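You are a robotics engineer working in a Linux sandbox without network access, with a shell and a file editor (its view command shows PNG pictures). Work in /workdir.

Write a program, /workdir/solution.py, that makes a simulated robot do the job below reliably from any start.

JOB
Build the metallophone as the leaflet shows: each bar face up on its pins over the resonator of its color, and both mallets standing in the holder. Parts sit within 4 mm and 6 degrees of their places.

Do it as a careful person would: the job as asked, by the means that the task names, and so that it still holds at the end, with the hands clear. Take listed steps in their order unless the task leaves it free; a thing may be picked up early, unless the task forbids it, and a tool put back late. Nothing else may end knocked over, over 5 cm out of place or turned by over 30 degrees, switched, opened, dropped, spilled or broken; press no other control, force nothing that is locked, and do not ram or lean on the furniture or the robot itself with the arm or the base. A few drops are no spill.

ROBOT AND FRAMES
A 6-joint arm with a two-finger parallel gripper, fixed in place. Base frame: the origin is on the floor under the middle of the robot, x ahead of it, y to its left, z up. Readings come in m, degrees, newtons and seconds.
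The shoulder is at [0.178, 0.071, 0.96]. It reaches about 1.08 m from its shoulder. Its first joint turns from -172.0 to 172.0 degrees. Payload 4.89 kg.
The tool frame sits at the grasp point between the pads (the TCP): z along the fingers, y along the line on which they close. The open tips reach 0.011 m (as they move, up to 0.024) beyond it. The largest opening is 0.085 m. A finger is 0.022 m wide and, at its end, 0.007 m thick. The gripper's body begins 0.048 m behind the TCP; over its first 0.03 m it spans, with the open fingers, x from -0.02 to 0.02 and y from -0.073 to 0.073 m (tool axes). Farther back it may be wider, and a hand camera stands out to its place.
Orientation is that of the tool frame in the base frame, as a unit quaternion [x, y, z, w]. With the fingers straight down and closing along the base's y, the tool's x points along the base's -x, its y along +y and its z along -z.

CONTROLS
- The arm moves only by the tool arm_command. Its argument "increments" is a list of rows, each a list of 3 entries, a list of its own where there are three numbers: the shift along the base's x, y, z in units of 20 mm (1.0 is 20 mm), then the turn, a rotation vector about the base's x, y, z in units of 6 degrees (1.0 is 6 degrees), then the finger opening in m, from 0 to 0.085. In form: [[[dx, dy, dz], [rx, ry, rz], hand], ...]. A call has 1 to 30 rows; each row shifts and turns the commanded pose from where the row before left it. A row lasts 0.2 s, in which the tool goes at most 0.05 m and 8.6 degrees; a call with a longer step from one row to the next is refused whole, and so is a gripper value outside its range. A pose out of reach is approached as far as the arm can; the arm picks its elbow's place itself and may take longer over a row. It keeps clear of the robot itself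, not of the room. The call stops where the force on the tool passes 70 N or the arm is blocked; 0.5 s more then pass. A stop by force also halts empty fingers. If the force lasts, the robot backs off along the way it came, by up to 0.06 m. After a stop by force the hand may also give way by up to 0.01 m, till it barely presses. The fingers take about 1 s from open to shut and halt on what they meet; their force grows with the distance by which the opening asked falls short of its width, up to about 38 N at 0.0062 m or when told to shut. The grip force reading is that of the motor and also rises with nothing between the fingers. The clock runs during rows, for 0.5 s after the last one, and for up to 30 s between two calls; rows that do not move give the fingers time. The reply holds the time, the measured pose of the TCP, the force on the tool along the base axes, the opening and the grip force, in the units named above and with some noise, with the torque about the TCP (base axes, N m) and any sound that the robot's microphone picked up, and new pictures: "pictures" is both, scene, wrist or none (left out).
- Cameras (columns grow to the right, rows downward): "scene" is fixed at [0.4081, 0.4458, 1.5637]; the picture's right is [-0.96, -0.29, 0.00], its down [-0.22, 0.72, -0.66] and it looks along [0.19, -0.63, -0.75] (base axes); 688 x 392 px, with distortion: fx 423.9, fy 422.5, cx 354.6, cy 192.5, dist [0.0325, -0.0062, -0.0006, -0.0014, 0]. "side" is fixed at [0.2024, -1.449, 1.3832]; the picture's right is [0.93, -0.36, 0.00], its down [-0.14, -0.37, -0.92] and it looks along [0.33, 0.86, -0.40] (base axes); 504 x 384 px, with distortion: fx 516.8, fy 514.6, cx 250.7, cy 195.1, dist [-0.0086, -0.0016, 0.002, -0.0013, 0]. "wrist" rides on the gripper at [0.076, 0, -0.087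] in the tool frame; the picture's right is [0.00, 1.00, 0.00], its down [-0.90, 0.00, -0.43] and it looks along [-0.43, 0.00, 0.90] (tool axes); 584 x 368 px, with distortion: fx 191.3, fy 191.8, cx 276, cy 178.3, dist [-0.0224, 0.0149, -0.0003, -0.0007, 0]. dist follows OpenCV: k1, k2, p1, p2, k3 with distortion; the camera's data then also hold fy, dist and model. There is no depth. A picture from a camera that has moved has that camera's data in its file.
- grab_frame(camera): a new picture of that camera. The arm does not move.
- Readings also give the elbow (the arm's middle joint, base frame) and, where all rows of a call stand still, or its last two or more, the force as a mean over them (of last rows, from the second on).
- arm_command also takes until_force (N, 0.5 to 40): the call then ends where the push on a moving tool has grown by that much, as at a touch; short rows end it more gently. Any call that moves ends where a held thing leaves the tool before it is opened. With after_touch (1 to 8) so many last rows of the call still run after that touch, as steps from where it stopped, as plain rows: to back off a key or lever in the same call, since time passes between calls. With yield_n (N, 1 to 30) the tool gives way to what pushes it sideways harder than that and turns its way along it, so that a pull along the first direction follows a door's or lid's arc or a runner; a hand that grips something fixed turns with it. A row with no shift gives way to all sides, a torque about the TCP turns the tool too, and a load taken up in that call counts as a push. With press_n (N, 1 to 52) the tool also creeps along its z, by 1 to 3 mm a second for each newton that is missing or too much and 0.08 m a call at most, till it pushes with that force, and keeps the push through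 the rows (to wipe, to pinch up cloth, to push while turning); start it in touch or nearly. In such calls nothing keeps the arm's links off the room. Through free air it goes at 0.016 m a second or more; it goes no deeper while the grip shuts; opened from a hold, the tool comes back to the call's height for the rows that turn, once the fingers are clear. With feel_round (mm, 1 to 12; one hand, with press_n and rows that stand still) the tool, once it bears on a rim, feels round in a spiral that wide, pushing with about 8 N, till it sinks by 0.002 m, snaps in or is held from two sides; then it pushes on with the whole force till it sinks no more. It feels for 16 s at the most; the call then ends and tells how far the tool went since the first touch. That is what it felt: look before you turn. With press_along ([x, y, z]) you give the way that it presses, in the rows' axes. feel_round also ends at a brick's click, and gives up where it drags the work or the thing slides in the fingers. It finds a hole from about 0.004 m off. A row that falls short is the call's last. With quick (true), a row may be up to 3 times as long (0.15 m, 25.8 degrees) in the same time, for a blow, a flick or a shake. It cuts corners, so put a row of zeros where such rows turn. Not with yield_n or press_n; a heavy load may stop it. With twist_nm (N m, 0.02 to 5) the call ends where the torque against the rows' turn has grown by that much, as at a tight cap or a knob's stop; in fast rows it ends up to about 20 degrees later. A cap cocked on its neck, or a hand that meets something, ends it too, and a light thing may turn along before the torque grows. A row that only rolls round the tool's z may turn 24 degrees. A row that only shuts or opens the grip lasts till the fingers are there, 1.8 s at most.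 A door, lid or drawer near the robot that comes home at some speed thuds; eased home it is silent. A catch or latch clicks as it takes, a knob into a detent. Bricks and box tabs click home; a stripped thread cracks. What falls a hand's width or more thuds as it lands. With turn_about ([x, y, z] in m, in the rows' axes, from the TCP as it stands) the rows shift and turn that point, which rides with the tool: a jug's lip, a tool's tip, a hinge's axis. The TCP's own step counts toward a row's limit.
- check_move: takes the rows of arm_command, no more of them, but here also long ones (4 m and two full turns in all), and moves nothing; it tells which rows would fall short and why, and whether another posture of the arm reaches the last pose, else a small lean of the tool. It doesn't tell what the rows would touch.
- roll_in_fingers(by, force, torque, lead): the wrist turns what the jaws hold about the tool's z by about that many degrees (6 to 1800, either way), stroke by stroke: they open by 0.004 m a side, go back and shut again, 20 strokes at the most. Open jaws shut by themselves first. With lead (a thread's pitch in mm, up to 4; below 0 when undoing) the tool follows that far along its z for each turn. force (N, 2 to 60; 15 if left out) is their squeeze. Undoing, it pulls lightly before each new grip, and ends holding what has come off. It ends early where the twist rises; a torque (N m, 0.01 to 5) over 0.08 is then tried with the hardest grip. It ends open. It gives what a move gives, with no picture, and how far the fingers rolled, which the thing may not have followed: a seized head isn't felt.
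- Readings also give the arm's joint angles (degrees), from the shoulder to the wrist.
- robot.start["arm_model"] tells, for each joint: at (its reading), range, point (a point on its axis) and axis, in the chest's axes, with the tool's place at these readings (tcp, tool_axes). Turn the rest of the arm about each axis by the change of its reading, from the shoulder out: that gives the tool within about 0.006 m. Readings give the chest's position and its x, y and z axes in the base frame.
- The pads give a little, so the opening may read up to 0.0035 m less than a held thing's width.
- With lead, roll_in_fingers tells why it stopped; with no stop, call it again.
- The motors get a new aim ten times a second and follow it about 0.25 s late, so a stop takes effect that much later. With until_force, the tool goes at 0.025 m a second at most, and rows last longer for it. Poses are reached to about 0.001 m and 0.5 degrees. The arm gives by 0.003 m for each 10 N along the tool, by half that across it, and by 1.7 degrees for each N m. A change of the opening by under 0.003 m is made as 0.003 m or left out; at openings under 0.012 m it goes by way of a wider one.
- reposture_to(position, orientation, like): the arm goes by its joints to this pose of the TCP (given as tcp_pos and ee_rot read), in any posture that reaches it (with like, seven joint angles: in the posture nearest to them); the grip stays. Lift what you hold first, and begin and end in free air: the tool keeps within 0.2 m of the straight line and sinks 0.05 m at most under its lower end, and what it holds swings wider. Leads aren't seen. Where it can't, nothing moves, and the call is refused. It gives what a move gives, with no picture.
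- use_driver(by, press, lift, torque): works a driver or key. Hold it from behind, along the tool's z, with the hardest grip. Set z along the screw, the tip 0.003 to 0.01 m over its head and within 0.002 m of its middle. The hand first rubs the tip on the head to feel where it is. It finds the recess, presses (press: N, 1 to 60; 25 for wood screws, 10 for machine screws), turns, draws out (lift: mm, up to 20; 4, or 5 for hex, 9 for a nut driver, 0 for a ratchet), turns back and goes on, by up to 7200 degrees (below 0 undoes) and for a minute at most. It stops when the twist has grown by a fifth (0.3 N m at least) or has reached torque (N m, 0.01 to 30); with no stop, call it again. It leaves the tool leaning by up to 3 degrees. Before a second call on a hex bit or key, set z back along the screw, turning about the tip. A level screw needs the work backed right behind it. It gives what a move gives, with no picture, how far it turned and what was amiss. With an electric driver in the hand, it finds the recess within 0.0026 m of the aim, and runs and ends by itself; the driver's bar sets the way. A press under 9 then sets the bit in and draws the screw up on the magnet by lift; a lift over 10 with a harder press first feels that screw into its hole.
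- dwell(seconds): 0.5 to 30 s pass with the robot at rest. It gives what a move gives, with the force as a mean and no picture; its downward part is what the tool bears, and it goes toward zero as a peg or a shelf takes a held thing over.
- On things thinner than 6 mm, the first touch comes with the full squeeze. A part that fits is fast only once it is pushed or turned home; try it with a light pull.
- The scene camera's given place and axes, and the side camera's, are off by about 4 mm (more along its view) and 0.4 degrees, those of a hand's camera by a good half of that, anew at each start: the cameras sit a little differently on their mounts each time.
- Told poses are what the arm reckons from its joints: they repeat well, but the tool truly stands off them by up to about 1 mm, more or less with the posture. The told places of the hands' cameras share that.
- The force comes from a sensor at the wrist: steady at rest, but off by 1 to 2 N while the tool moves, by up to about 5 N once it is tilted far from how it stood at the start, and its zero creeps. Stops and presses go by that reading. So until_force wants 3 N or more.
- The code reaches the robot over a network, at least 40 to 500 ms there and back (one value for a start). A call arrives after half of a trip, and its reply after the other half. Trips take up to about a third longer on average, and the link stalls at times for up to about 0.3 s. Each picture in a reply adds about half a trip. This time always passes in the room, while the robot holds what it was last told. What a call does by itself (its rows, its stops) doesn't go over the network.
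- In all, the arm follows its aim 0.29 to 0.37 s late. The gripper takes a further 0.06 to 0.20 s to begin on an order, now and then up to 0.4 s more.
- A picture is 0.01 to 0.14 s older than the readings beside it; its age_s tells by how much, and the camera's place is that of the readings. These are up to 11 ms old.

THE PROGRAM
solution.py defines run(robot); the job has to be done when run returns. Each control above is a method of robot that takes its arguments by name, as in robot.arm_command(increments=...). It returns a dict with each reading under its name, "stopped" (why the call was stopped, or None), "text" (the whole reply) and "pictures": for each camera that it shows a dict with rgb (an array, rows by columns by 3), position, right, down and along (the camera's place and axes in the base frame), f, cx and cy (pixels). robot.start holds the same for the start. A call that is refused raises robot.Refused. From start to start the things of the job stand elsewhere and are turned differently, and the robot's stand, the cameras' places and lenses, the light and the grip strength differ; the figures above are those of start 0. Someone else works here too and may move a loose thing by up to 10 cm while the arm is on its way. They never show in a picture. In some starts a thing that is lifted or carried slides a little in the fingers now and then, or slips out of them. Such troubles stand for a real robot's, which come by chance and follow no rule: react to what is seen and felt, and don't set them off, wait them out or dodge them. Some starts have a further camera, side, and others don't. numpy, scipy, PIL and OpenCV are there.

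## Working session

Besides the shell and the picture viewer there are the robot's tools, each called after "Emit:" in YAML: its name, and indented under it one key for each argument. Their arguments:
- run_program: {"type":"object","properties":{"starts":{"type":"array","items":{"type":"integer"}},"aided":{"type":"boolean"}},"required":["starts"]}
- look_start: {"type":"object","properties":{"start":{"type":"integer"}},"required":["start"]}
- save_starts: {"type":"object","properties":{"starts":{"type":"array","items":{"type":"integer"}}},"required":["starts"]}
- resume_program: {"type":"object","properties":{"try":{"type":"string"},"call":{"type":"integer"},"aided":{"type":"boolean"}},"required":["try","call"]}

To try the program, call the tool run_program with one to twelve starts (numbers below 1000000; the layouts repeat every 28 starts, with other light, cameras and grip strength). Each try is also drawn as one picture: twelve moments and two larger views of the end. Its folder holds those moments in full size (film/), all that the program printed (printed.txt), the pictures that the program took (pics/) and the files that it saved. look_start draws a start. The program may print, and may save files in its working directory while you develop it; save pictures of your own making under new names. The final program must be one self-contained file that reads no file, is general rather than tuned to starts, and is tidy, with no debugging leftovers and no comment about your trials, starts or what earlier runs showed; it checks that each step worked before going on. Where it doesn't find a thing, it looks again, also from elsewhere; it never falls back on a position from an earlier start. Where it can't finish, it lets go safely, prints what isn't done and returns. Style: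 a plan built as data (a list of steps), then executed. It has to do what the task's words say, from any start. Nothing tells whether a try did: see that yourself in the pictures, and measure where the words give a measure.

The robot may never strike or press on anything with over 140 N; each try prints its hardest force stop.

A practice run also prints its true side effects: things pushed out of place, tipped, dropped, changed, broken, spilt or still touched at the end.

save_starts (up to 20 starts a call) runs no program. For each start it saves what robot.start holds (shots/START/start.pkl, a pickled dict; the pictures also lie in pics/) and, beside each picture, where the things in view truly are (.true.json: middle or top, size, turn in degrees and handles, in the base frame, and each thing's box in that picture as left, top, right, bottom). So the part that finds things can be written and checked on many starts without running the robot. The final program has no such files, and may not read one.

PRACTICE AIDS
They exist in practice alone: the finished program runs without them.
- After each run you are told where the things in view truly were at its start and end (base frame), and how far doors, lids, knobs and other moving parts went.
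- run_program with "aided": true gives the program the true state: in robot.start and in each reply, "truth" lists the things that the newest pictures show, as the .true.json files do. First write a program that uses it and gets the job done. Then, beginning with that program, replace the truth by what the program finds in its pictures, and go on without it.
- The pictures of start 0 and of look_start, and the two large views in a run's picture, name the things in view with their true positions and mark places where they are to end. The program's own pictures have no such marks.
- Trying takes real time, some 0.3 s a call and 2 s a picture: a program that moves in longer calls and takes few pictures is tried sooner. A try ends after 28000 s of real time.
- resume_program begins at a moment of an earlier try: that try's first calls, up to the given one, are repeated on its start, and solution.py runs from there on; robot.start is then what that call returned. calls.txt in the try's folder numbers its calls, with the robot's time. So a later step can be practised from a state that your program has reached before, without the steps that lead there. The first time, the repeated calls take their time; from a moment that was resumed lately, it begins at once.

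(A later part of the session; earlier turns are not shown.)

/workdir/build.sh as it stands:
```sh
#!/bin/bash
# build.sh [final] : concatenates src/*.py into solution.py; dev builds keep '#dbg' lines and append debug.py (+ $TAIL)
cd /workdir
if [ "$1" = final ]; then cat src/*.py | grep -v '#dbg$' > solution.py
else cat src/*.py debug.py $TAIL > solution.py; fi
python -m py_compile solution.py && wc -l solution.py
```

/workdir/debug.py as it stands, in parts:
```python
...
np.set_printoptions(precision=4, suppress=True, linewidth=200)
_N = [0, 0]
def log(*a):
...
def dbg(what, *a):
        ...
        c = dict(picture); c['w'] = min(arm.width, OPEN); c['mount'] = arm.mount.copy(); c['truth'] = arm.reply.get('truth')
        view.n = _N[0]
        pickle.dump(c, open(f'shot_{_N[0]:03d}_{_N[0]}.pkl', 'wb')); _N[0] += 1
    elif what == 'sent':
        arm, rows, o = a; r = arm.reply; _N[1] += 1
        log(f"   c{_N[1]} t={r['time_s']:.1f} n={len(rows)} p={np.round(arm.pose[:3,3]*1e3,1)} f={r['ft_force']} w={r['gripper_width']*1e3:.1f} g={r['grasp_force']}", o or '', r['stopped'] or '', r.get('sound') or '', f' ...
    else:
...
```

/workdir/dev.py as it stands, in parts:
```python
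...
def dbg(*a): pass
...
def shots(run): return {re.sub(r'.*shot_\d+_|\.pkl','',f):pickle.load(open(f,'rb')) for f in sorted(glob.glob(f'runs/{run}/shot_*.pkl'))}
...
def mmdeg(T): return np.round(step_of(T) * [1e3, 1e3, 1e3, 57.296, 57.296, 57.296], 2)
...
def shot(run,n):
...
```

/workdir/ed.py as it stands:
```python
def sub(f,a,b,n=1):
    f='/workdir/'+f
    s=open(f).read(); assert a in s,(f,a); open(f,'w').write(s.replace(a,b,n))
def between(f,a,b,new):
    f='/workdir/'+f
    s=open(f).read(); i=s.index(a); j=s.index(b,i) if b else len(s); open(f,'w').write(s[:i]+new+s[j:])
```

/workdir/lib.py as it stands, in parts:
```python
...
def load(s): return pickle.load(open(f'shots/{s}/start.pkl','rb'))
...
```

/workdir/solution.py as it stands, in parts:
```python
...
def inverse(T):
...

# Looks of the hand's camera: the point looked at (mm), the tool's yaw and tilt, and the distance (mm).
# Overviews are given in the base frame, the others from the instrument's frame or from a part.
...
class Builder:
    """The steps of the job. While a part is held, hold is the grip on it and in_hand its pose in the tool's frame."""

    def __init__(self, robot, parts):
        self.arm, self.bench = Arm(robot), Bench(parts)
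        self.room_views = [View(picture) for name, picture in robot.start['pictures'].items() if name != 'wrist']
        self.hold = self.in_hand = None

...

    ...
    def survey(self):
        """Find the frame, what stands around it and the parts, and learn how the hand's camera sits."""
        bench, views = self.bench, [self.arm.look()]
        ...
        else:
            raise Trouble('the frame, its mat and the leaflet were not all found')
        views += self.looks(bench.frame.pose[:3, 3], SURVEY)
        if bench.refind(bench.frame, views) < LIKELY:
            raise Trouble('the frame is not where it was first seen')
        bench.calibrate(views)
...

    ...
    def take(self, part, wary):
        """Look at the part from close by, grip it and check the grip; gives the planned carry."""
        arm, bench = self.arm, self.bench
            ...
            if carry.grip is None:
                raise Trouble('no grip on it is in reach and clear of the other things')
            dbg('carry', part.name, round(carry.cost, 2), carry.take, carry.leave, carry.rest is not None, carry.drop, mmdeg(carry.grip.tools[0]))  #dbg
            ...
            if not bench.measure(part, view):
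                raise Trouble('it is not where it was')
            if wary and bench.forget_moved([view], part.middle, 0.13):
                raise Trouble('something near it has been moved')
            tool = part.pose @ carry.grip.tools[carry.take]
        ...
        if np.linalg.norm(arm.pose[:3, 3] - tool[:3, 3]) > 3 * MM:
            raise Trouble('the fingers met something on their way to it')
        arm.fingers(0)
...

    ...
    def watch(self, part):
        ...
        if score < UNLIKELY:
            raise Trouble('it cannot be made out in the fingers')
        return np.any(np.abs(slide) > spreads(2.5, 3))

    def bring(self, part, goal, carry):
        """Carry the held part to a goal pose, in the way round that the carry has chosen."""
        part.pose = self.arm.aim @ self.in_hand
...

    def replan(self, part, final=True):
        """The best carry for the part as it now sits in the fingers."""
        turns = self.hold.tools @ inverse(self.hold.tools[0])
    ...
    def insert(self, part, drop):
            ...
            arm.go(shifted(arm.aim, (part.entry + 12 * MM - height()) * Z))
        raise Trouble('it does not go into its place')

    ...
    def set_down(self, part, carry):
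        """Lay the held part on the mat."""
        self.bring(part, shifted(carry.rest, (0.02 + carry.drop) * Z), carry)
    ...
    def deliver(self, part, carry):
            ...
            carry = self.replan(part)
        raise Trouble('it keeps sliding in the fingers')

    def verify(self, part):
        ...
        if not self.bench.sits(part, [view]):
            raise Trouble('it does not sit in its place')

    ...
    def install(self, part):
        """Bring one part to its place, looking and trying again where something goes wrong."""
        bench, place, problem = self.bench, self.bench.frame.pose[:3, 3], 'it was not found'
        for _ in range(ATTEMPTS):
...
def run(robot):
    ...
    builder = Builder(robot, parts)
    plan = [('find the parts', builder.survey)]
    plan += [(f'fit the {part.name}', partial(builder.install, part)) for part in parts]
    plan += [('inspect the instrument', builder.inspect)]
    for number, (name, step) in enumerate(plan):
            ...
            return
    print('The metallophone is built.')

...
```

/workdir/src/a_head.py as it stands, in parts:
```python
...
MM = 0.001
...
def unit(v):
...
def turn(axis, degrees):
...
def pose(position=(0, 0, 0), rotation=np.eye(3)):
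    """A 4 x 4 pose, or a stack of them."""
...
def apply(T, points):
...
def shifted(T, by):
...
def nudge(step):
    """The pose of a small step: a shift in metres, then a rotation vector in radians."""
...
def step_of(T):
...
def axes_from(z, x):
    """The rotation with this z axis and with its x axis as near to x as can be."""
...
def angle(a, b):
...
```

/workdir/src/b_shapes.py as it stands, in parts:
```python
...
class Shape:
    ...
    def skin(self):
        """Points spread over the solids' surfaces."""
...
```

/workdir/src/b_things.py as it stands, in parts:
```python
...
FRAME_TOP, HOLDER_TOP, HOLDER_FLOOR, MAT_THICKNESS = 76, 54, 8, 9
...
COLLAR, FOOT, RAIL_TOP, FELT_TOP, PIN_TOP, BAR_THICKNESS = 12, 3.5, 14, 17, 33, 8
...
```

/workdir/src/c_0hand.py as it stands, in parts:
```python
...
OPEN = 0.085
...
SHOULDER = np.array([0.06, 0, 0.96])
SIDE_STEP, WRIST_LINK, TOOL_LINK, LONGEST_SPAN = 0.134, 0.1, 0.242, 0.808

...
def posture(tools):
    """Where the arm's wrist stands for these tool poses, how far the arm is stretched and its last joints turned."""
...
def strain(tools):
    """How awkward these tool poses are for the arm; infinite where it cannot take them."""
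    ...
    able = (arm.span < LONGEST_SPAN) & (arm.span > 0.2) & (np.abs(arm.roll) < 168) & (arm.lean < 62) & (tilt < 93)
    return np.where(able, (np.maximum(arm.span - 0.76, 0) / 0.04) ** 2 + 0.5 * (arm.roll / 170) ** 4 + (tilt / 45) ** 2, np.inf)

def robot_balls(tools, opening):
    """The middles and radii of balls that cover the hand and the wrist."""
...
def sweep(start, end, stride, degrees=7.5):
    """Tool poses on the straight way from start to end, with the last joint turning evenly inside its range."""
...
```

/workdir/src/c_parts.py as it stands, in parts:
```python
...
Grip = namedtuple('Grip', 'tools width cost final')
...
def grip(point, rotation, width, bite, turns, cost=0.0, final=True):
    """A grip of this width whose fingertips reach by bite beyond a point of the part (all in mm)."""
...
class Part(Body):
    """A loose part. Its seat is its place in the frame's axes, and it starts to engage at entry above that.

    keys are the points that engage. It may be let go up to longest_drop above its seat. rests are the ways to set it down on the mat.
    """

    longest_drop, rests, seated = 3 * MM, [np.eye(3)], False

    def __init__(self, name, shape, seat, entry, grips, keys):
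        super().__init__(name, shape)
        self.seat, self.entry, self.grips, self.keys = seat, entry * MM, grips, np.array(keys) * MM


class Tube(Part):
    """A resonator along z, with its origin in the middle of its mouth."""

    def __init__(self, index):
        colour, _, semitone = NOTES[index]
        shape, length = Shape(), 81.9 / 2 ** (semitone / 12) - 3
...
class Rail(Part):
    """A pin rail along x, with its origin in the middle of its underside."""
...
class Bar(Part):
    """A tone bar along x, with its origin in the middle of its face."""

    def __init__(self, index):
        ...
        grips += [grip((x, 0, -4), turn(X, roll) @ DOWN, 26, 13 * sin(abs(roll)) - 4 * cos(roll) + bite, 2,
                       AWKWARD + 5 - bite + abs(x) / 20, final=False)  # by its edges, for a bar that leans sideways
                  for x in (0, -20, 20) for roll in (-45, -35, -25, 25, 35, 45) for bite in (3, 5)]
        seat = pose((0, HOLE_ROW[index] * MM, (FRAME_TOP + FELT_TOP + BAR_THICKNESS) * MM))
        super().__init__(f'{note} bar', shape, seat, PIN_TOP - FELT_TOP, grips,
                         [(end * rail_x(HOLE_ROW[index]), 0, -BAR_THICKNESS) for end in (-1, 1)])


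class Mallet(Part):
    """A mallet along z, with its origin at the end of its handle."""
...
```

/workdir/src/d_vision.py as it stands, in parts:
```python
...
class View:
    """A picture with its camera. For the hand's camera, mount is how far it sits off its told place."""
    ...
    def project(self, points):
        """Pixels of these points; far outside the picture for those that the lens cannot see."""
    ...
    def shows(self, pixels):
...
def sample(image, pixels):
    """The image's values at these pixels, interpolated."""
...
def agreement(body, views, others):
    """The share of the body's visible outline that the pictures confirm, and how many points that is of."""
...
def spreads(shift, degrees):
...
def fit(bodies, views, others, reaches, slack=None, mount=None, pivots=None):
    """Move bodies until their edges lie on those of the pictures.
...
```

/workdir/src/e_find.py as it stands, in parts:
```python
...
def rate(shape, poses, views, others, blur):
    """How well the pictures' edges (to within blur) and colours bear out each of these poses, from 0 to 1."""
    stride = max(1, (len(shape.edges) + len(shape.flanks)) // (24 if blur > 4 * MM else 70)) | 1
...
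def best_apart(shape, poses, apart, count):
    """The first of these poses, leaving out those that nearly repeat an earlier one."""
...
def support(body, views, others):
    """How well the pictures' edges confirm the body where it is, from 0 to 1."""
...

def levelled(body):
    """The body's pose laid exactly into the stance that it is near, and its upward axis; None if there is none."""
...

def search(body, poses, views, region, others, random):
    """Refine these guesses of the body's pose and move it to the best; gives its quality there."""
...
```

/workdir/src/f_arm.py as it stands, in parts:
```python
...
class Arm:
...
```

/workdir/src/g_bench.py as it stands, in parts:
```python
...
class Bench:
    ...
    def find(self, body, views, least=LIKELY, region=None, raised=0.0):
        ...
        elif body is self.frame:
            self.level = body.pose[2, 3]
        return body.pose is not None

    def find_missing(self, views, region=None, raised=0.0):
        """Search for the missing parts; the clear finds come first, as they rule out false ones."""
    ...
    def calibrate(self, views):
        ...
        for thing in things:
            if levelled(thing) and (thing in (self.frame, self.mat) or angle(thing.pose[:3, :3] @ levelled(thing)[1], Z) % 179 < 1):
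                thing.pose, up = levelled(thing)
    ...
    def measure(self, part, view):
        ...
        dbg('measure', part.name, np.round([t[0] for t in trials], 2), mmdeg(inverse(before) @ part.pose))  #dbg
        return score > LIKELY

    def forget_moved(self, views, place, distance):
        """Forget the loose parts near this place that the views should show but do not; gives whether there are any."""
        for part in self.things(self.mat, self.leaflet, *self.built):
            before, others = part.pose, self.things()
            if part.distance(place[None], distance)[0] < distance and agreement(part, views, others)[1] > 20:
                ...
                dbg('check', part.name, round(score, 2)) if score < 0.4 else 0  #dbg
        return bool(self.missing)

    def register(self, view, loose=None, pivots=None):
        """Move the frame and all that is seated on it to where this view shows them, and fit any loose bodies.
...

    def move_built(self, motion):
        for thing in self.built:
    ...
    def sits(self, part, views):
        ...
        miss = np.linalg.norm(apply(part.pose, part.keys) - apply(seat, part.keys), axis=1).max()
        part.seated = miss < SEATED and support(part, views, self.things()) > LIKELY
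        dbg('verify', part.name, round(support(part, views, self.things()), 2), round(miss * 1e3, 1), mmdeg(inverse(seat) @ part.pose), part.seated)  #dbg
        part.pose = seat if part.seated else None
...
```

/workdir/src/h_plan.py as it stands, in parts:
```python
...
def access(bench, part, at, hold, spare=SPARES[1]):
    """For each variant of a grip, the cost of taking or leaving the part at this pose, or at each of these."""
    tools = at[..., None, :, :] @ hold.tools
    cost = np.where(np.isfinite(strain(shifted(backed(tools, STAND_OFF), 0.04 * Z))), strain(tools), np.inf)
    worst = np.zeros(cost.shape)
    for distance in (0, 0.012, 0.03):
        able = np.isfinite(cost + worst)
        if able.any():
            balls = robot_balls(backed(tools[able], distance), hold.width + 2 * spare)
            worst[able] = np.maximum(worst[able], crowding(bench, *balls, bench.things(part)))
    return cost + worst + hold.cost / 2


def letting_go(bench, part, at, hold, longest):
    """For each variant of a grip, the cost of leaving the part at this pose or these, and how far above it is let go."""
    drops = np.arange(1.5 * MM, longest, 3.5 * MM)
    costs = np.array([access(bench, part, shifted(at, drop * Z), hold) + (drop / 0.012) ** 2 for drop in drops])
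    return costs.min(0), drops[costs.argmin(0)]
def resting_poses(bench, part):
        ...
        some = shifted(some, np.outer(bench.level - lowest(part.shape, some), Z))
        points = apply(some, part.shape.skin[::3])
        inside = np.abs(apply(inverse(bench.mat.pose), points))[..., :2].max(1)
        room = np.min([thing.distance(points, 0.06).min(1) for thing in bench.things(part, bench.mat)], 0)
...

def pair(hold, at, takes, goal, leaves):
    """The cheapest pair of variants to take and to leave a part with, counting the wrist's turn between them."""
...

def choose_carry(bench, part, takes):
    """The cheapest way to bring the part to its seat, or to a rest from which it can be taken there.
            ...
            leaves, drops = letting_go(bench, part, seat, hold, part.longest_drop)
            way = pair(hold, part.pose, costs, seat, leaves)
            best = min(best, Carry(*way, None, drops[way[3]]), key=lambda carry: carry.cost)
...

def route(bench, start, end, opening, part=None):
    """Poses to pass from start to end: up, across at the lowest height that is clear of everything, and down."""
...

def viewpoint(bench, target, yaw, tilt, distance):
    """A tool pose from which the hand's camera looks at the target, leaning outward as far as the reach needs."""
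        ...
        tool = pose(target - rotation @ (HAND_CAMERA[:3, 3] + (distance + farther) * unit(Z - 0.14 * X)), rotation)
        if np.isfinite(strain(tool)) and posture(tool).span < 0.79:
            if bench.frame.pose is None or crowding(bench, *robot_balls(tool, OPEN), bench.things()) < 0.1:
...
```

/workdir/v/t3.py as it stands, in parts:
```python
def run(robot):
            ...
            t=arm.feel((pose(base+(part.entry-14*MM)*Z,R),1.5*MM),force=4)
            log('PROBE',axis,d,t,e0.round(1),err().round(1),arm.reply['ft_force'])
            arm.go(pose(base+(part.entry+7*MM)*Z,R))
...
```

View /workdir/v/a.png

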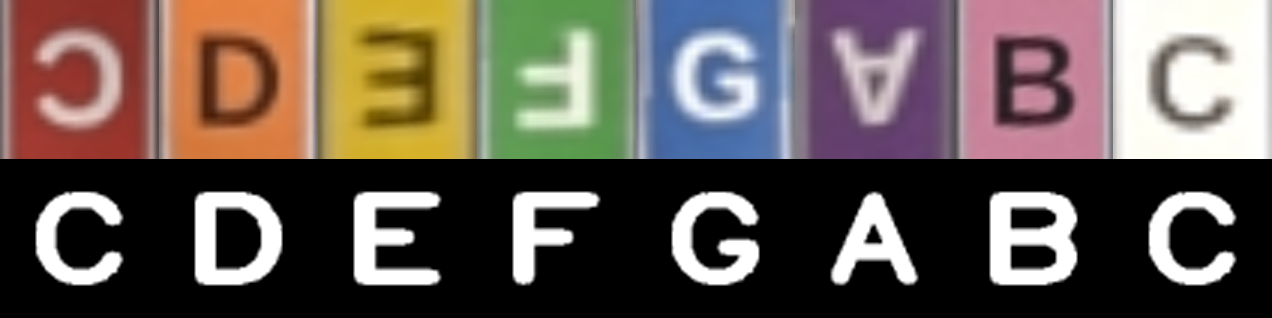

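```bash
cd /workdir && export OMP_NUM_THREADS=1 && python - <<'E'
from ed import *
sub('src/c_0hand.py','0.242, 0.808','0.242, 0.797')
sub('src/c_0hand.py','np.maximum(arm.span - 0.76, 0) / 0.04','np.maximum(arm.span - 0.755, 0) / 0.035')

# parts
between('src/c_parts.py','    """A loose part.','    def __init__(self, name, shape, seat','''    """A loose part. Its seat is its place in the frame's axes, and it starts to engage at entry above that.

    keys are the points that engage; they find their way from about capture off. It may be let go up to
    longest_drop above its seat. rests are the ways to set it down on the mat.
    """

    capture, longest_drop, rests, letter = 1.6 * MM, 3 * MM, [np.eye(3)], None

''')
sub('src/c_parts.py','''np.array(keys) * MM
''','''np.array(keys) * MM
        self.seated, self.misses = False, []
''')
sub('src/c_parts.py','''origin in the middle of its mouth."""
''','''origin in the middle of its mouth."""

    capture = 2.6 * MM
''')
sub('src/c_parts.py','''origin in the middle of its face."""''','''origin in the middle of its face and the top of its letter toward x."""''')
sub('src/c_parts.py','''AWKWARD + 5 - bite + abs(x) / 20, final=False)''','''AWKWARD + (5 - bite) / 2 + abs(x) / 20, final=False)''')
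sub('src/c_parts.py','''for x in (0, -20, 20) for roll in (-45, -35, -25, 25, 35, 45) for bite in (3, 5)]''','''for x in (0, -20, 20) for roll in np.outer((-1, 1), range(15, 46, 5)).flat for bite in (2, 3.5, 5)]''')
sub('src/c_parts.py','''-BAR_THICKNESS) for end in (-1, 1)])
''','''-BAR_THICKNESS) for end in (-1, 1)])
        self.letter = note[-1]
''')

# letters
sub('src/e_find.py','def levelled(body):','''def read_letter(bar, views):
    """Turn the bar's pose end for end if the views show its letter the other way up."""
    glyph = np.zeros((90, 90), np.uint8)
    cv2.putText(glyph, bar.letter, (10, 75), cv2.FONT_HERSHEY_SIMPLEX, 2.5, 255, 10)
    left, top, width, height = cv2.boundingRect(glyph)
    glyph = np.pad(cv2.resize(glyph[top:top + height, left:left + width], (27, 31)), ((5, 5), (7, 7)))
    glyph = cv2.GaussianBlur(np.float32(glyph), (0, 0), 1.5).ravel()
    points, vote = apply(bar.pose, MM * np.array(list(product(*[np.linspace(10, -10, 41)] * 2, [0])))), 0.0
    for view in views:
        pixels = view.project(points)
        if view.shows(pixels).all():
            patch = sample(view.rgb, pixels).mean(1)
            vote += np.abs(np.array([glyph, glyph[::-1]]) @ unit(patch - patch.mean())) ** 4 @ (1, -1)
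    if vote < 0:
        bar.pose = bar.pose @ pose(rotation=turn(Z, 180))


def levelled(body):''')
sub('src/g_bench.py','''            self.level = body.pose[2, 3]
        return''','''            self.level = body.pose[2, 3]
        elif isinstance(body, Bar):
            read_letter(body, views)
        return''')
E
cat > v/r4.py <<'E'
import sys; sys.path.insert(0,'.')
from dev import *
import os
for r in [r[3:-4] for r in sorted(os.listdir('v')) if r.startswith('fd_00')]:
    P,mount=pickle.load(open(f'v/fd_{r}.pkl','rb'))
    V=[View(c,mount,.085) for k,c in shots(r).items()]
    out=[]
    for i in range(8):
        b=Bar(i); b.pose=P.get(b.name)
        if b.pose is None: out.append('none'); continue
        read_letter(b,V); out.append(int(np.degrees(np.arctan2(b.pose[1,0],b.pose[0,0]))))
    print(r,out)
E
python v/r4.py
```

```text
006_start13 [-89, -90, -89, -89, -89, -89, -89, -89]
006_start14 [-90, -90, -90, -90, -90, -90, -90, -90]
006_start18 [-90, -89, -89, -89, -90, -90, -90, -89]
006_start19 [-89, -89, -90, -89, -90, -89, -89, -89]
006_start22 [-90, -89, -90, -90, 72, -90, -90, -89]
006_start25 [-90, -90, -90, -89, -89, -89, -89, -89]
006_start27 [-89, -89, -89, -89, -89, 98, -89, -89]
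006_start28 [-90, -89, -89, -90, -90, -87, -89, -89]
006_start29 [-90, -89, -89, -89, -73, -89, -89, -90]
006_start38 [-90, -89, -90, -90, -90, -89, -89, -90]
006_start4 [-90, -89, -89, -90, -90, -90, -90, -90]
006_start48 [-90, -89, -90, -89, -89, -90, -89, -89]
007_start13 [-90, -90, -89, -89, -89, -90, -90, -89]
007_start18 [-90, -90, -90, -90, -90, -90, -90, -89]
007_start20 [-90, -90, -89, -89, -90, -90, -90, -89]
007_start23 [-89, -89, -89, -90, -90, -90, -89, -90]
007_start38 [-89, -89, -90, -90, -90, -90, -90, -90]
007_start9 [-90, -89, -90, -90, 89, -90, -90, -89]
```

```bash
cd /workdir && export OMP_NUM_THREADS=1 && python - <<'E'
from ed import *
f='src/h_plan.py'
between(f,'    tools = at[..., None, :, :] @ hold.tools','def letting_go','''    tools = at[..., None, :, :] @ hold.tools
    above = shifted(backed(tools, STAND_OFF), 0.04 * Z)
    cost = np.where(np.isfinite(strain(above)), strain(tools), np.inf)
    worst = np.zeros(cost.shape)
    for way in (tools, backed(tools, 0.012), backed(tools, 0.03), above):
        able = np.isfinite(cost + worst)
        if able.any():
            balls = robot_balls(way[able], hold.width + 2 * spare)
            worst[able] = np.maximum(worst[able], crowding(bench, *balls, bench.things(part)))
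    for miss in part.misses:
        cost += 3 * np.exp(-np.sum(((tools - miss)[..., :3, :] / (1, 1, 0.3, 0.015)) ** 2, (-1, -2)))
    return cost + worst + hold.cost / 2


''')
between(f,'        points = apply(some, part.shape.skin[::3])','        inside =','''        points = np.concatenate([apply(some, part.shape.skin[::3]) + rise * Z for rise in (0, 0.05, 0.09)], 1)
''')
between(f,'def pair(','def choose_carry','''def pair(hold, at, takes, goal, leaves, reversal=0.0):
    """The cheapest variants to take and to leave a part with, counting the wrist's turn and the part's reversal."""
    rolls = posture(at @ hold.tools).roll[:, None] - posture(goal @ hold.tools).roll
    costs = takes[:, None] + leaves + np.abs(rolls) / 900 + reversal * (1 - np.eye(len(takes)))
    return (costs.min(), hold, *np.unravel_index(costs.argmin(), costs.shape))


''')
sub(f,'way = pair(hold, part.pose, costs, seat, leaves)','way = pair(hold, part.pose, costs, seat, leaves, DETOUR if part.letter else 0)')
between(f,'def route(','def viewpoint','''def rising(tool, rise):
    """Poses that raise the tool: straight up as far as the arm reaches, and from there on drawn toward it."""
    inward = unit((SHOULDER - tool[:3, 3]) * (X + Y))
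    options = shifted(tool, np.linspace(0, max(rise, 0), 8)[:, None, None] * Z + np.outer(np.arange(25) * 4 * MM, inward))
    pulls = np.argmax(posture(options).span < LONGEST_SPAN, 1)
    return ([options[np.argmax(pulls > 0) - 1, 0]] if pulls[-1] and not pulls[0] else []) + [options[-1, pulls[-1]]]


def route(bench, start, end, opening, part=None):
    """Poses to pass from start to end: up, across at the lowest height that is clear of everything, and down."""
    held = np.zeros((0, 3)) if part is None else apply(inverse(start) @ part.pose, part.shape.skin[::2])
    routes = []
    for height in np.arange(TRAVEL_HEIGHT, 0.3, 0.02):
        up, down = (rising(tool, bench.level + height - apply(tool, np.r_[held, [0.024 * Z]])[:, 2].min()) for tool in (start, end))
        way = sweep(up[-1], down[-1], 0.015)
        middles, radii = robot_balls(way, opening)
        balls = np.concatenate([middles, apply(way, held)], 1), np.r_[radii, np.zeros(len(held))] + 8 * MM
        cost = crowding(bench, *balls, bench.things(part)).max() + (0 if np.isfinite(strain(way)).all() else 50)
        routes.append((min(cost, 100) + height, up + down[::-1] + [end]))
        if cost < 0.3:
            break
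    return min(routes, key=lambda option: option[0])[1]


''')
sub(f,'posture(tool).span < 0.79:','posture(tool).span < 0.785:')

f='src/g_bench.py'
between(f,'    def register(','    def move_built','''    def register(self, view):
        """Move the frame and all that is seated on it to where this view shows them; gives whether it confirms them."""
        top = apply(self.frame.pose, [FRAME_TOP * MM * Z])[0]
        upright = pose(np.r_[top[:2], self.level], axes_from(Z, self.frame.pose[:3, 0]))
        self.move_built(upright @ inverse(self.frame.pose))
        rigid = {thing: spreads(0.001, 0.001) for thing in self.built}
        fit(rigid, [view], self.things(), (5, 3), slack=spreads(1.5, 0.2))
        fit(rigid, [view], self.things(), (2, 1.5), slack=spreads(0.5, 0.1))
        shares, counts = np.transpose([agreement(thing, [view], self.things()) for thing in self.built])
        confirmed = shares @ counts > 0.4 * (counts.sum() + 15)
        if confirmed:
            self.move_built(view.told @ view.mount @ inverse(view.pose))
        view.slack = np.eye(4)
        dbg('register', mmdeg(inverse(upright) @ self.frame.pose), np.round([shares @ counts / counts.sum(), counts.sum()], 2))  #dbg
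        return confirmed

    def follow_frame(self, views):
        """Search these views for the frame within a hand's length of where it was, and move what is built with it."""
        before = self.frame.pose
        steps = self.random.normal(0, spreads((50, 50, 0), (0, 0, 8)), (20000, 6))
        score = search(self.frame, np.r_[[before], before @ nudge(steps)], views, WORKSPACE, [self.leaflet], self.random)
        found, self.frame.pose = self.frame.pose, before
        dbg('follow_frame', score)  #dbg
        if score > UNLIKELY:
            self.move_built(found @ inverse(before))

''')
sub(f,'''support(part, views, self.things()) > LIKELY
''','''support(part, views, self.things()) > (LIKELY + SURE) / 2
''')
E
cat > src/i_job.py <<'E'
# ---------------------------------------------------------------- the job

# Looks of the hand's camera: the point looked at (mm), the tool's yaw and tilt, and the distance (mm).
# Overviews are given in the base frame, the others from the instrument's frame or from a part.
OVERVIEWS = [((720, y, 750), 0, 0, 450) for y in (-150, 100, -400)]
SURVEY = [((-150, -350, 0), 0, 0, 250), ((10, -350, 0), 0, 20, 250), ((-170, -20, 0), 0, 25, 250),
          ((-150, 310, 0), 0, 0, 250), ((20, 310, 0), 0, 15, 250), ((0, 300, 0), 90, 20, 230),
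          ((0, 60, 75), 90, 30, 200), ((110, -20, 0), 150, 0, 270), ((40, -340, 0), 150, 0, 250),
          ((-150, 0, 0), -90, 15, 230), ((0, -60, 75), -90, 25, 200)]
AROUND = [((0, 0, 0), -60, 10, 250), ((0, 0, 0), 0, 25, 250), ((0, 0, 0), 70, 10, 250), ((0, 0, 0), 140, 0, 250)]
INSPECTION = [((0, 80, 90), 0, 20, 200), ((0, -80, 90), 0, 20, 230), ((0, -200, 90), 60, 45, 260)]
ATTEMPTS = 7

# Places to try around an aim where a part catches, first along the line of sight, in which the camera measures worst.
PATTERN = np.array([0 * X, X, -X, Y, -Y, 2 * X, -2 * X, X + Y, -X - Y, X - Y, Y - X])

# How far a held part may be off in the tool's axes: if it was taken from a flat top, and if it leaned or has slid.
FIRM, LOOSE = spreads((0.6, 0.3, 0.08), (0.15, 0.1, 0.1)), spreads((1.5, 0.5, 1.0), (0.5, 2, 0.3))


class Builder:
    """The steps of the job.

    part is the one in work. While it is held, hold is the grip on it, in_hand its pose in the tool's frame
    and doubt how far that may be off.
    """

    def __init__(self, robot, parts):
        self.arm, self.bench = Arm(robot), Bench(parts)
        self.room_views = [View(picture) for name, picture in robot.start['pictures'].items() if name != 'wrist']
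        self.part = self.hold = self.in_hand = self.doubt = None

    def travel(self, target):
        held = None if self.hold is None else self.part
        if held:
            held.pose = self.arm.aim @ self.in_hand
        self.arm.go(*route(self.bench, self.arm.aim, target, self.arm.width, held))

    def looks(self, origin, places):
        views, self.arm.opening = [], OPEN
        for point, yaw, tilt, distance in places:
            tool = viewpoint(self.bench, origin + np.multiply(point, MM), yaw, tilt, distance * MM)
            if tool is not None:
                self.travel(tool)
                views.append(self.arm.look())
        return views

    # ---- finding

    def survey(self):
        """Find the frame, what stands around it and the parts, and learn how the hand's camera sits."""
        bench, views = self.bench, [self.arm.look()]
        for thing in bench.things():
            thing.pose = None
        for point, yaw, tilt, distance in OVERVIEWS:
            self.arm.go(viewpoint(bench, np.multiply(point, MM), yaw + bench.random.uniform(-10, 10), tilt, distance * MM))
            views.append(self.arm.look())
            if all(thing.pose is not None or bench.find(thing, views + self.room_views, 0.35)
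                   for thing in (bench.frame, bench.leaflet, bench.mat)):
                break
        else:
            raise Trouble('the frame, its mat and the leaflet were not all found')
        views += self.looks(bench.frame.pose[:3, 3], SURVEY)
        if bench.refind(bench.frame, views) < LIKELY:
            raise Trouble('the frame is not where it was first seen')
        bench.calibrate(views)
        bench.refind(bench.leaflet, views)
        bench.find_missing(views)
        bench.calibrate(views)
        if bench.missing:
            self.scan([])

    def scan(self, views):
        """Look all over the table, from new places each time, for the parts that are missing or have been moved."""
        bench = self.bench
        views += self.looks(bench.frame.pose[:3, 3] + bench.random.uniform(-0.03, 0.03, 3) * (X + Y), SURVEY)
        bench.follow_frame(views)
        bench.forget_moved(views, bench.frame.middle, np.inf)
        for raised in (0, 20, FRAME_TOP, FRAME_TOP + 20):
            bench.find_missing(views, raised=raised * MM)

    def relocate(self):
        """Find the part in work: first around the place where the hand last was, then all over the table."""
        bench, place = self.bench, np.r_[self.arm.pose[:2, 3], self.bench.level]
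        views = self.looks(place, AROUND)
        if not any(bench.register(view) for view in views):
            bench.follow_frame(views)
        bench.sits(self.part, views)
        bench.forget_moved(views, place, 0.25)
        bench.find_missing(views, bench.region(place, (0.17, 0.17)))
        if bench.missing:
            self.scan(views)
        if self.part.pose is None:
            raise Trouble('it was not found')

    # ---- handling

    def take(self, wary):
        """Look at the part from close by, grip it and check the grip; gives the planned carry."""
        arm, bench, part = self.arm, self.bench, self.part
        for _ in range(3):
            carry, spare = choose_take(bench, part)
            if carry.grip is None:
                raise Trouble('no grip on it is in reach and clear of the other things')
            dbg('carry', part.name, round(carry.cost, 2), carry.take, carry.leave, carry.rest is not None, carry.drop, mmdeg(carry.grip.tools[0]))  #dbg
            planned = part.pose @ carry.grip.tools[carry.take]
            arm.opening = carry.grip.width + 2 * spare
            self.travel(backed(planned, STAND_OFF))
            view = arm.look()
            if not bench.measure(part, view):
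                raise Trouble('it is not where it was')
            if wary and bench.forget_moved([view], part.middle, 0.13):
                raise Trouble('something near it has been moved')
            tool = part.pose @ carry.grip.tools[carry.take]
            if np.all(np.abs(step_of(inverse(planned) @ tool)) < spreads(3, 3)):
                break
        arm.feel((backed(tool, 0.04), 5 * MM), (backed(tool, 6 * MM), 5 * MM), (tool, 2 * MM))
        if np.linalg.norm(arm.pose[:3, 3] - tool[:3, 3]) > 3 * MM:
            part.misses.append(tool)
            raise Trouble('the fingers met something on their way to it')
        arm.fingers(0)
        off = step_of(inverse(arm.pose) @ tool) * [1, 0, 1, 0, 1, 0]
        self.hold, self.in_hand = carry.grip, nudge(off) @ inverse(carry.grip.tools[carry.take])
        self.doubt = FIRM if lies_flat(part) else LOOSE
        if not self.holds():
            part.misses.append(tool)
            raise Trouble('the fingers did not get hold of it')
        return carry

    def holds(self):
        return self.hold is not None and max(self.hold.width - 4.5 * MM, 0.8 * MM) < self.arm.width < self.hold.width + 3.5 * MM

    def check_grip(self):
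        if not self.holds():
            raise Trouble('it has slipped from the fingers')

    def watch(self):
        """Measure where the frame stands and how the part sits in the fingers; gives whether it has slid."""
        arm, bench, part, before = self.arm, self.bench, self.part, self.in_hand
        view = arm.look()
        self.check_grip()
        guesses = view.tool @ nudge(bench.random.normal(0, spreads((6, 0.3, 6), (0.5, 8, 0.5)), (3000, 6))) @ before
        guesses = best_apart(part.shape, guesses[np.argsort(-rate(part.shape, guesses, [view], [], 1.5 * MM))[:60]], 2 * MM, 4)
        trials = []
        for part.pose, doubt in [(view.tool @ before, self.doubt)] + [(guess, LOOSE) for guess in [view.tool @ before, *guesses]]:
            fit({part: doubt}, [view], bench.things(), (4, 2.5, 2), pivots={part: inverse(before)})
            trials.append((support(part, [view], bench.things()) * (1 if trials else 1.12), part.pose, doubt))
        score, part.pose, self.doubt = max(trials, key=lambda trial: trial[0])
        if not bench.register(view):
            raise Trouble('the frame is not where it was')
        self.in_hand = inverse(view.tool) @ part.pose
        slide = step_of(self.in_hand @ inverse(before))
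        dbg('watch', np.round([t[0] for t in trials], 2), mmdeg(nudge(slide)), 'keys', ((apply(part.pose, part.keys) - apply(bench.seat_of(part), part.keys)) * 1e3).round(1).tolist())  #dbg
        if score < UNLIKELY:
            raise Trouble('it cannot be made out in the fingers')
        return np.any(np.abs(slide) > spreads(3, 3))

    def bring(self, goal, carry):
        """Carry the held part to a goal pose, in the way round that the carry has chosen."""
        self.in_hand = self.in_hand @ carry.grip.tools[carry.take] @ inverse(carry.grip.tools[carry.leave])
        self.travel(goal @ inverse(self.in_hand))
        self.check_grip()

    def replan(self, final=True):
        """The best carry for the part as it now sits in the fingers."""
        turns = self.hold.tools @ inverse(self.hold.tools[0])
        hold = Grip(turns @ inverse(self.in_hand), self.hold.width, 0, final and self.hold.final)
        self.part.pose = self.arm.pose @ self.in_hand
        return choose_carry(self.bench, self.part, [(hold, np.r_[0, np.full(len(turns) - 1, np.inf)])])

    def gap(self):
        """How far the held part's keys are from their places."""
        keys = self.part.keys
        return np.mean(apply(self.arm.pose @ self.in_hand, keys) - apply(self.bench.seat_of(self.part), keys), 0)

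    def feel_in(self, drop, places):
        """Feel the held part down to drop above its seat, trying these places in turn; gives whether it went in."""
        arm, part = self.arm, self.part
        aim = pose(arm.pose[:3, 3] - self.gap(), arm.aim[:3, :3])
        sideways = axes_from(Z, np.cross(aim[:3, 1], Z))
        for place in places @ sideways.T * part.capture:
            middle, start = shifted(aim, place), part.entry + 3.5 * MM
            for offset in PATTERN[:5] @ sideways.T * 0.8 * MM:
                line = shifted(middle, offset)
                arm.feel((shifted(arm.aim, (start - self.gap()[2]) * Z), 3 * MM), (shifted(line, start * Z), 1.5 * MM),
                         (shifted(line, max(start - 10 * MM, drop) * Z), 1.5 * MM), (shifted(line, drop * Z), 4 * MM), force=10)
                height, pushed = self.gap()[2], (arm.pose[:3, 3] - line[:3, 3]) * (X + Y)
                dbg('insert', round(height * 1e3, 1), round(part.entry * 1e3), round(drop * 1e3, 1), (place[:2] * 1e3).round(1), (pushed[:2] * 1e3).round(1), (self.gap()[:2] * 1e3).round(1), arm.reply['ft_force'], (arm.aim[:3, 0]).round(1))  #dbg
                self.check_grip()
                if height < drop + 3 * MM:
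                    return True
                if height > part.entry - 2.2 * MM:
                    break
                if np.linalg.norm(pushed) > 0.8 * MM:  # it has begun to enter, and is being pushed toward the middle
                    middle = shifted(middle, pushed)
                start = height + 2 * MM
        arm.go(shifted(arm.aim, (part.entry + 12 * MM - self.gap()[2]) * Z))
        return False

    def insert(self, drop):
        """Lower the held part into its seat; gives False if it has slid in the fingers instead."""
        for count in (3, 5, len(PATTERN)):
            self.arm.feel((shifted(self.bench.seat_of(self.part), (self.part.entry + 5 * MM) * Z) @ inverse(self.in_hand), 5 * MM))
            if self.watch():
                return False
            if self.feel_in(drop, PATTERN[:count]):
                return True
        raise Trouble('it does not go into its place')

    def release(self):
        self.arm.fingers(max(self.arm.opening, self.arm.width + 8 * MM))
        self.hold = None
        self.arm.go(backed(self.arm.aim, STAND_OFF))

    def set_down(self, carry):
        """Lay the held part on the mat."""
        arm = self.arm
        self.bring(shifted(carry.rest, 0.09 * Z), carry)
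        rest = carry.rest @ inverse(self.in_hand)
        arm.feel((shifted(rest, (carry.drop + 5 * MM) * Z), 5 * MM), (shifted(rest, carry.drop * Z), 1.5 * MM), force=4)
        self.check_grip()
        self.part.pose = shifted(arm.pose @ self.in_hand, -carry.drop * Z)
        self.release()

    def deliver(self, carry):
        """Put the held part into its seat and look whether it sits there, or put it down where it can be taken better."""
        bench, part = self.bench, self.part
        for _ in range(5):
            if carry.grip is None:
                break
            if carry.rest is not None:
                return self.set_down(carry)
            self.bring(shifted(bench.seat_of(part), (part.entry + 0.025) * Z), carry)
            if not self.watch() and self.insert(carry.drop):
                self.release()
                view, part.pose = self.arm.look(), bench.seat_of(part)
                if not (bench.register(view) and bench.sits(part, [view])):
                    raise Trouble('it does not sit in its place')
                return None
            carry = self.replan()
        raise Trouble('it keeps sliding in the fingers')

    def let_go(self):
        """After trouble: put down what is held, draw the open hand back, and forget where the part in work is."""
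        arm, part = self.arm, self.part
        arm.aim = arm.pose
        carry = self.replan(final=False) if self.holds() else None
        if carry and carry.grip:
            self.set_down(carry)
        elif part:
            if carry or self.hold and arm.width > 3 * MM:  # lower it until it meets something
                arm.feel((shifted(arm.aim, (self.bench.level - arm.aim[2, 3]) * Z), 4 * MM))
            self.release()
        if part:
            part.pose, part.seated = None, False

    # ---- steps

    def install(self, part):
        """Bring one part to its place, by way of the mat where it has to be taken anew."""
        self.part = part
        for _ in range(4):
            wary = part.pose is not None
            if not wary:
                self.relocate()
            if not part.seated:
                self.deliver(self.take(wary))
            if part.seated:
                self.part = None
                return
        raise Trouble('it cannot be laid so that a grip suits its place')

    def inspect(self):
        """Look over all that the bars do not hide, and put back what has left its place."""
        bench, parts = self.bench, [part for part in self.bench.parts if not isinstance(part, Tube)]
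        for _ in range(2):
            for part in parts:
                if not part.seated:
                    self.install(part)
            views = self.looks(bench.frame.pose[:3, 3], INSPECTION)
            bench.register(views[0])
            if all([bench.sits(part, views) for part in parts]):
                return
        raise Trouble('not all parts are seen in their places')

    def carry_out(self, step):
        """Run a step, letting go and trying again where it goes wrong; gives the last trouble if it never works."""
        problem = None
        for attempt in range(ATTEMPTS + 1):
            try:
                if problem:
                    self.let_go()
                if attempt < ATTEMPTS:
                    return step()
            except (Trouble, self.arm.robot.Refused) as trouble:
                dbg('TROUBLE', trouble)  #dbg
                problem = trouble
        return problem


def run(robot):
    parts = [*map(Tube, range(8)), Rail(1), Rail(-1), *map(Bar, range(8)), Mallet(1), Mallet(-1)]
    builder = Builder(robot, parts)
    plan = [('find the parts', builder.survey)]
    plan += [(f'fit the {part.name}', partial(builder.install, part)) for part in parts]
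    plan += [('inspect the instrument', builder.inspect)]
    for number, (name, step) in enumerate(plan):
        dbg('STEP', name)  #dbg
        problem = builder.carry_out(step)
        if problem:
            print(f'Could not {name}: {problem}. Not done: {", ".join(name for name, _ in plan[number:])}.')
            return
    print('The metallophone is built.')
E
python - <<'E'
from ed import *
sub('src/e_find.py','def search(body','''def lies_flat(body):
    return levelled(body) is not None and angle(body.pose[:3, :3].T @ Z, levelled(body)[0][:3, :3].T @ Z) < 0.5


def search(body''')
sub('src/g_bench.py',"""if levelled(thing) and (thing in (self.frame, self.mat) or angle(thing.pose[:3, :3] @ levelled(thing)[1], Z) % 179 < 1):""","""if lies_flat(thing) or levelled(thing) and thing in (self.frame, self.mat):""")
sub('src/g_bench.py','''        for part in self.things(self.mat, self.leaflet, *self.built):
''','''        missing = self.missing
        for part in self.things(self.mat, self.leaflet, *self.built):
''')
sub('src/g_bench.py','return bool(self.missing)','return self.missing != missing')
E
TAIL= ./build.sh; time python v/p1.py 006_start19 006_start29 006_start25 007_start9 007_start13 006_start22
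```

```text
1644 solution.py
006_start22: | green re 5.3 t14>65 d12 | far mall 7.1 t33>2 REST5 | far mall 3.6 t38>50 d2 | near mal 5.8 t33>75 d5  12s
006_start19: | G bar 10.4 t13>25 REST12 g3.5 | G bar 2.8 t0>0 d2 | far mall 6.4 t33>75 d5 | near mal 5.1 t36>70 d2  13s
006_start29: | far mall 8.8 t47>75 d5 g2.3 | near mal 5.8 t36>70 d2 g1.0  12s
006_start25: | yellow r 7.9 t24>70 d12 g2.5 | near pin 7.1 t35>55 REST2 g2.0 | near pin 0.9 t0>0 d2 | far mall 6.2 t31>80 d5 g1.0 | near mal 7.1 t30>2 REST5 | near mal 3.7 t38>50 d2 g1.0  15s
007_start9: | far mall 6.9 t33>75 d5 | near mal 5.1 t36>70 d2  9s
007_start13: | white re 3.1 t48>35 d8 | far mall 9.2 t30>2 REST5 g2.3 | far mall 3.7 t38>50 d2 | near mal 7.8 t15>2 REST5 g1.0 | near mal 3.8 t38>50 d2 g1.0  20s
real	0m46.315s
user	1m19.967s
sys	0m1.459s
```

```bash
cd /workdir && export OMP_NUM_THREADS=1 && python - <<'E'
from ed import *
f='src/g_bench.py'
sub(f,'''        return score > LIKELY

''','''        if part.letter:
            read_letter(part, [view])
        return score > LIKELY

''')
sub(f,'''        shares, counts = np.transpose([agreement(thing, [view], self.things()) for thing in self.built])
        confirmed = shares @ counts > 0.4 * (counts.sum() + 15)
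''','''        confirmed = self.built_support([view])[0] > 0.4
''')
sub(f,"np.round([shares @ counts / counts.sum(), counts.sum()], 2))  #dbg","confirmed)  #dbg")
sub(f,'''    def register(''','''    def built_support(self, views):
        """How well these views confirm the frame and what is seated on it, and how many points that is of."""
        shares, counts = np.transpose([agreement(thing, views, self.things()) for thing in self.built])
        return shares @ counts / (counts.sum() + 15), counts.sum()

    def register(''')
between(f,'    def follow_frame','    def move_built','''    def follow_frame(self, views):
        """If these views show that the frame has been moved, search for it and move what is built with it."""
        before, (share, count) = self.frame.pose, self.built_support(views)
        dbg('follow_frame', round(share, 2), round(count))  #dbg
        if share < UNLIKELY and count > 100:
            steps = self.random.normal(0, spreads((50, 50, 0), (0, 0, 8)), (20000, 6))
            score = search(self.frame, before @ nudge(steps), views, WORKSPACE, [self.leaflet], self.random)
            found, self.frame.pose = self.frame.pose, before
            if score > UNLIKELY:
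                self.move_built(found @ inverse(before))

''')
f='src/i_job.py'
sub(f,'''        if not any(bench.register(view) for view in views):
            bench.follow_frame(views)
''','''        bench.follow_frame(views)
''')
sub(f,'self.arm.fingers(max(self.arm.opening, self.arm.width + 8 * MM))','self.arm.fingers(self.arm.opening or self.arm.width + 8 * MM)')
sub(f,'"""Look over all that the bars do not hide, and put back what has left its place."""','"""Look over the bars and the mallets, and put back what has left its place."""')
sub(f,'if not isinstance(part, Tube)]','if isinstance(part, (Bar, Mallet))]')
sub('debug.py',"""        view.n = _N[0]
""","""        view.n = _N[0]
        import gc
        if not _B: _B.extend(o for o in gc.get_objects() if type(o).__name__ == 'Builder' and hasattr(o, 'bench'))
        if _B: b = _B[0]; c['state'] = dict(poses={t.name: t.pose for t in b.bench.things()}, seated=[p.name for p in b.bench.parts if p.seated], level=b.bench.level, in_hand=b.in_hand if b.hold else None, part=b.part and b.part.name)
""")
sub('debug.py','_N = [0, 0]','_N = [0, 0]; _B = []')
open('dev.py','a').write('''
def state(run,n):
    """bench as it was just before picture n"""
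    c=pickle.load(open(f'runs/{run}/shot_{n:03d}_{n}.pkl','rb')); s=c['state']
    b=Bench([*map(Tube,range(8)),Rail(1),Rail(-1),*map(Bar,range(8)),Mallet(1),Mallet(-1)]); b.level=s['level']
    for t in [b.frame,b.mat,b.leaflet]+b.parts: t.pose=s['poses'].get(t.name)
    for p in b.parts: p.seated=p.name in s['seated']
    v=shot(run,n); b.part=next((p for p in b.parts if p.name==s['part']),None); b.in_hand=s['in_hand']
    if b.in_hand is not None: b.part.pose=v.tool@b.in_hand
    return b,v
''')
E
TAIL= ./build.sh; (for i in $(seq 1 40); do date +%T; free -m | sed -n 2p; ps aux --sort=-rss | head -3 | cut -c1-150; sleep 120; done > /tmp/mon.txt 2>&1 &) ; df -h /workdir | tail -1; du -sh runs
```

```text
1653 solution.py
/dev/vda        252G  2.7G   79G   4% /
1.2G	runs
```

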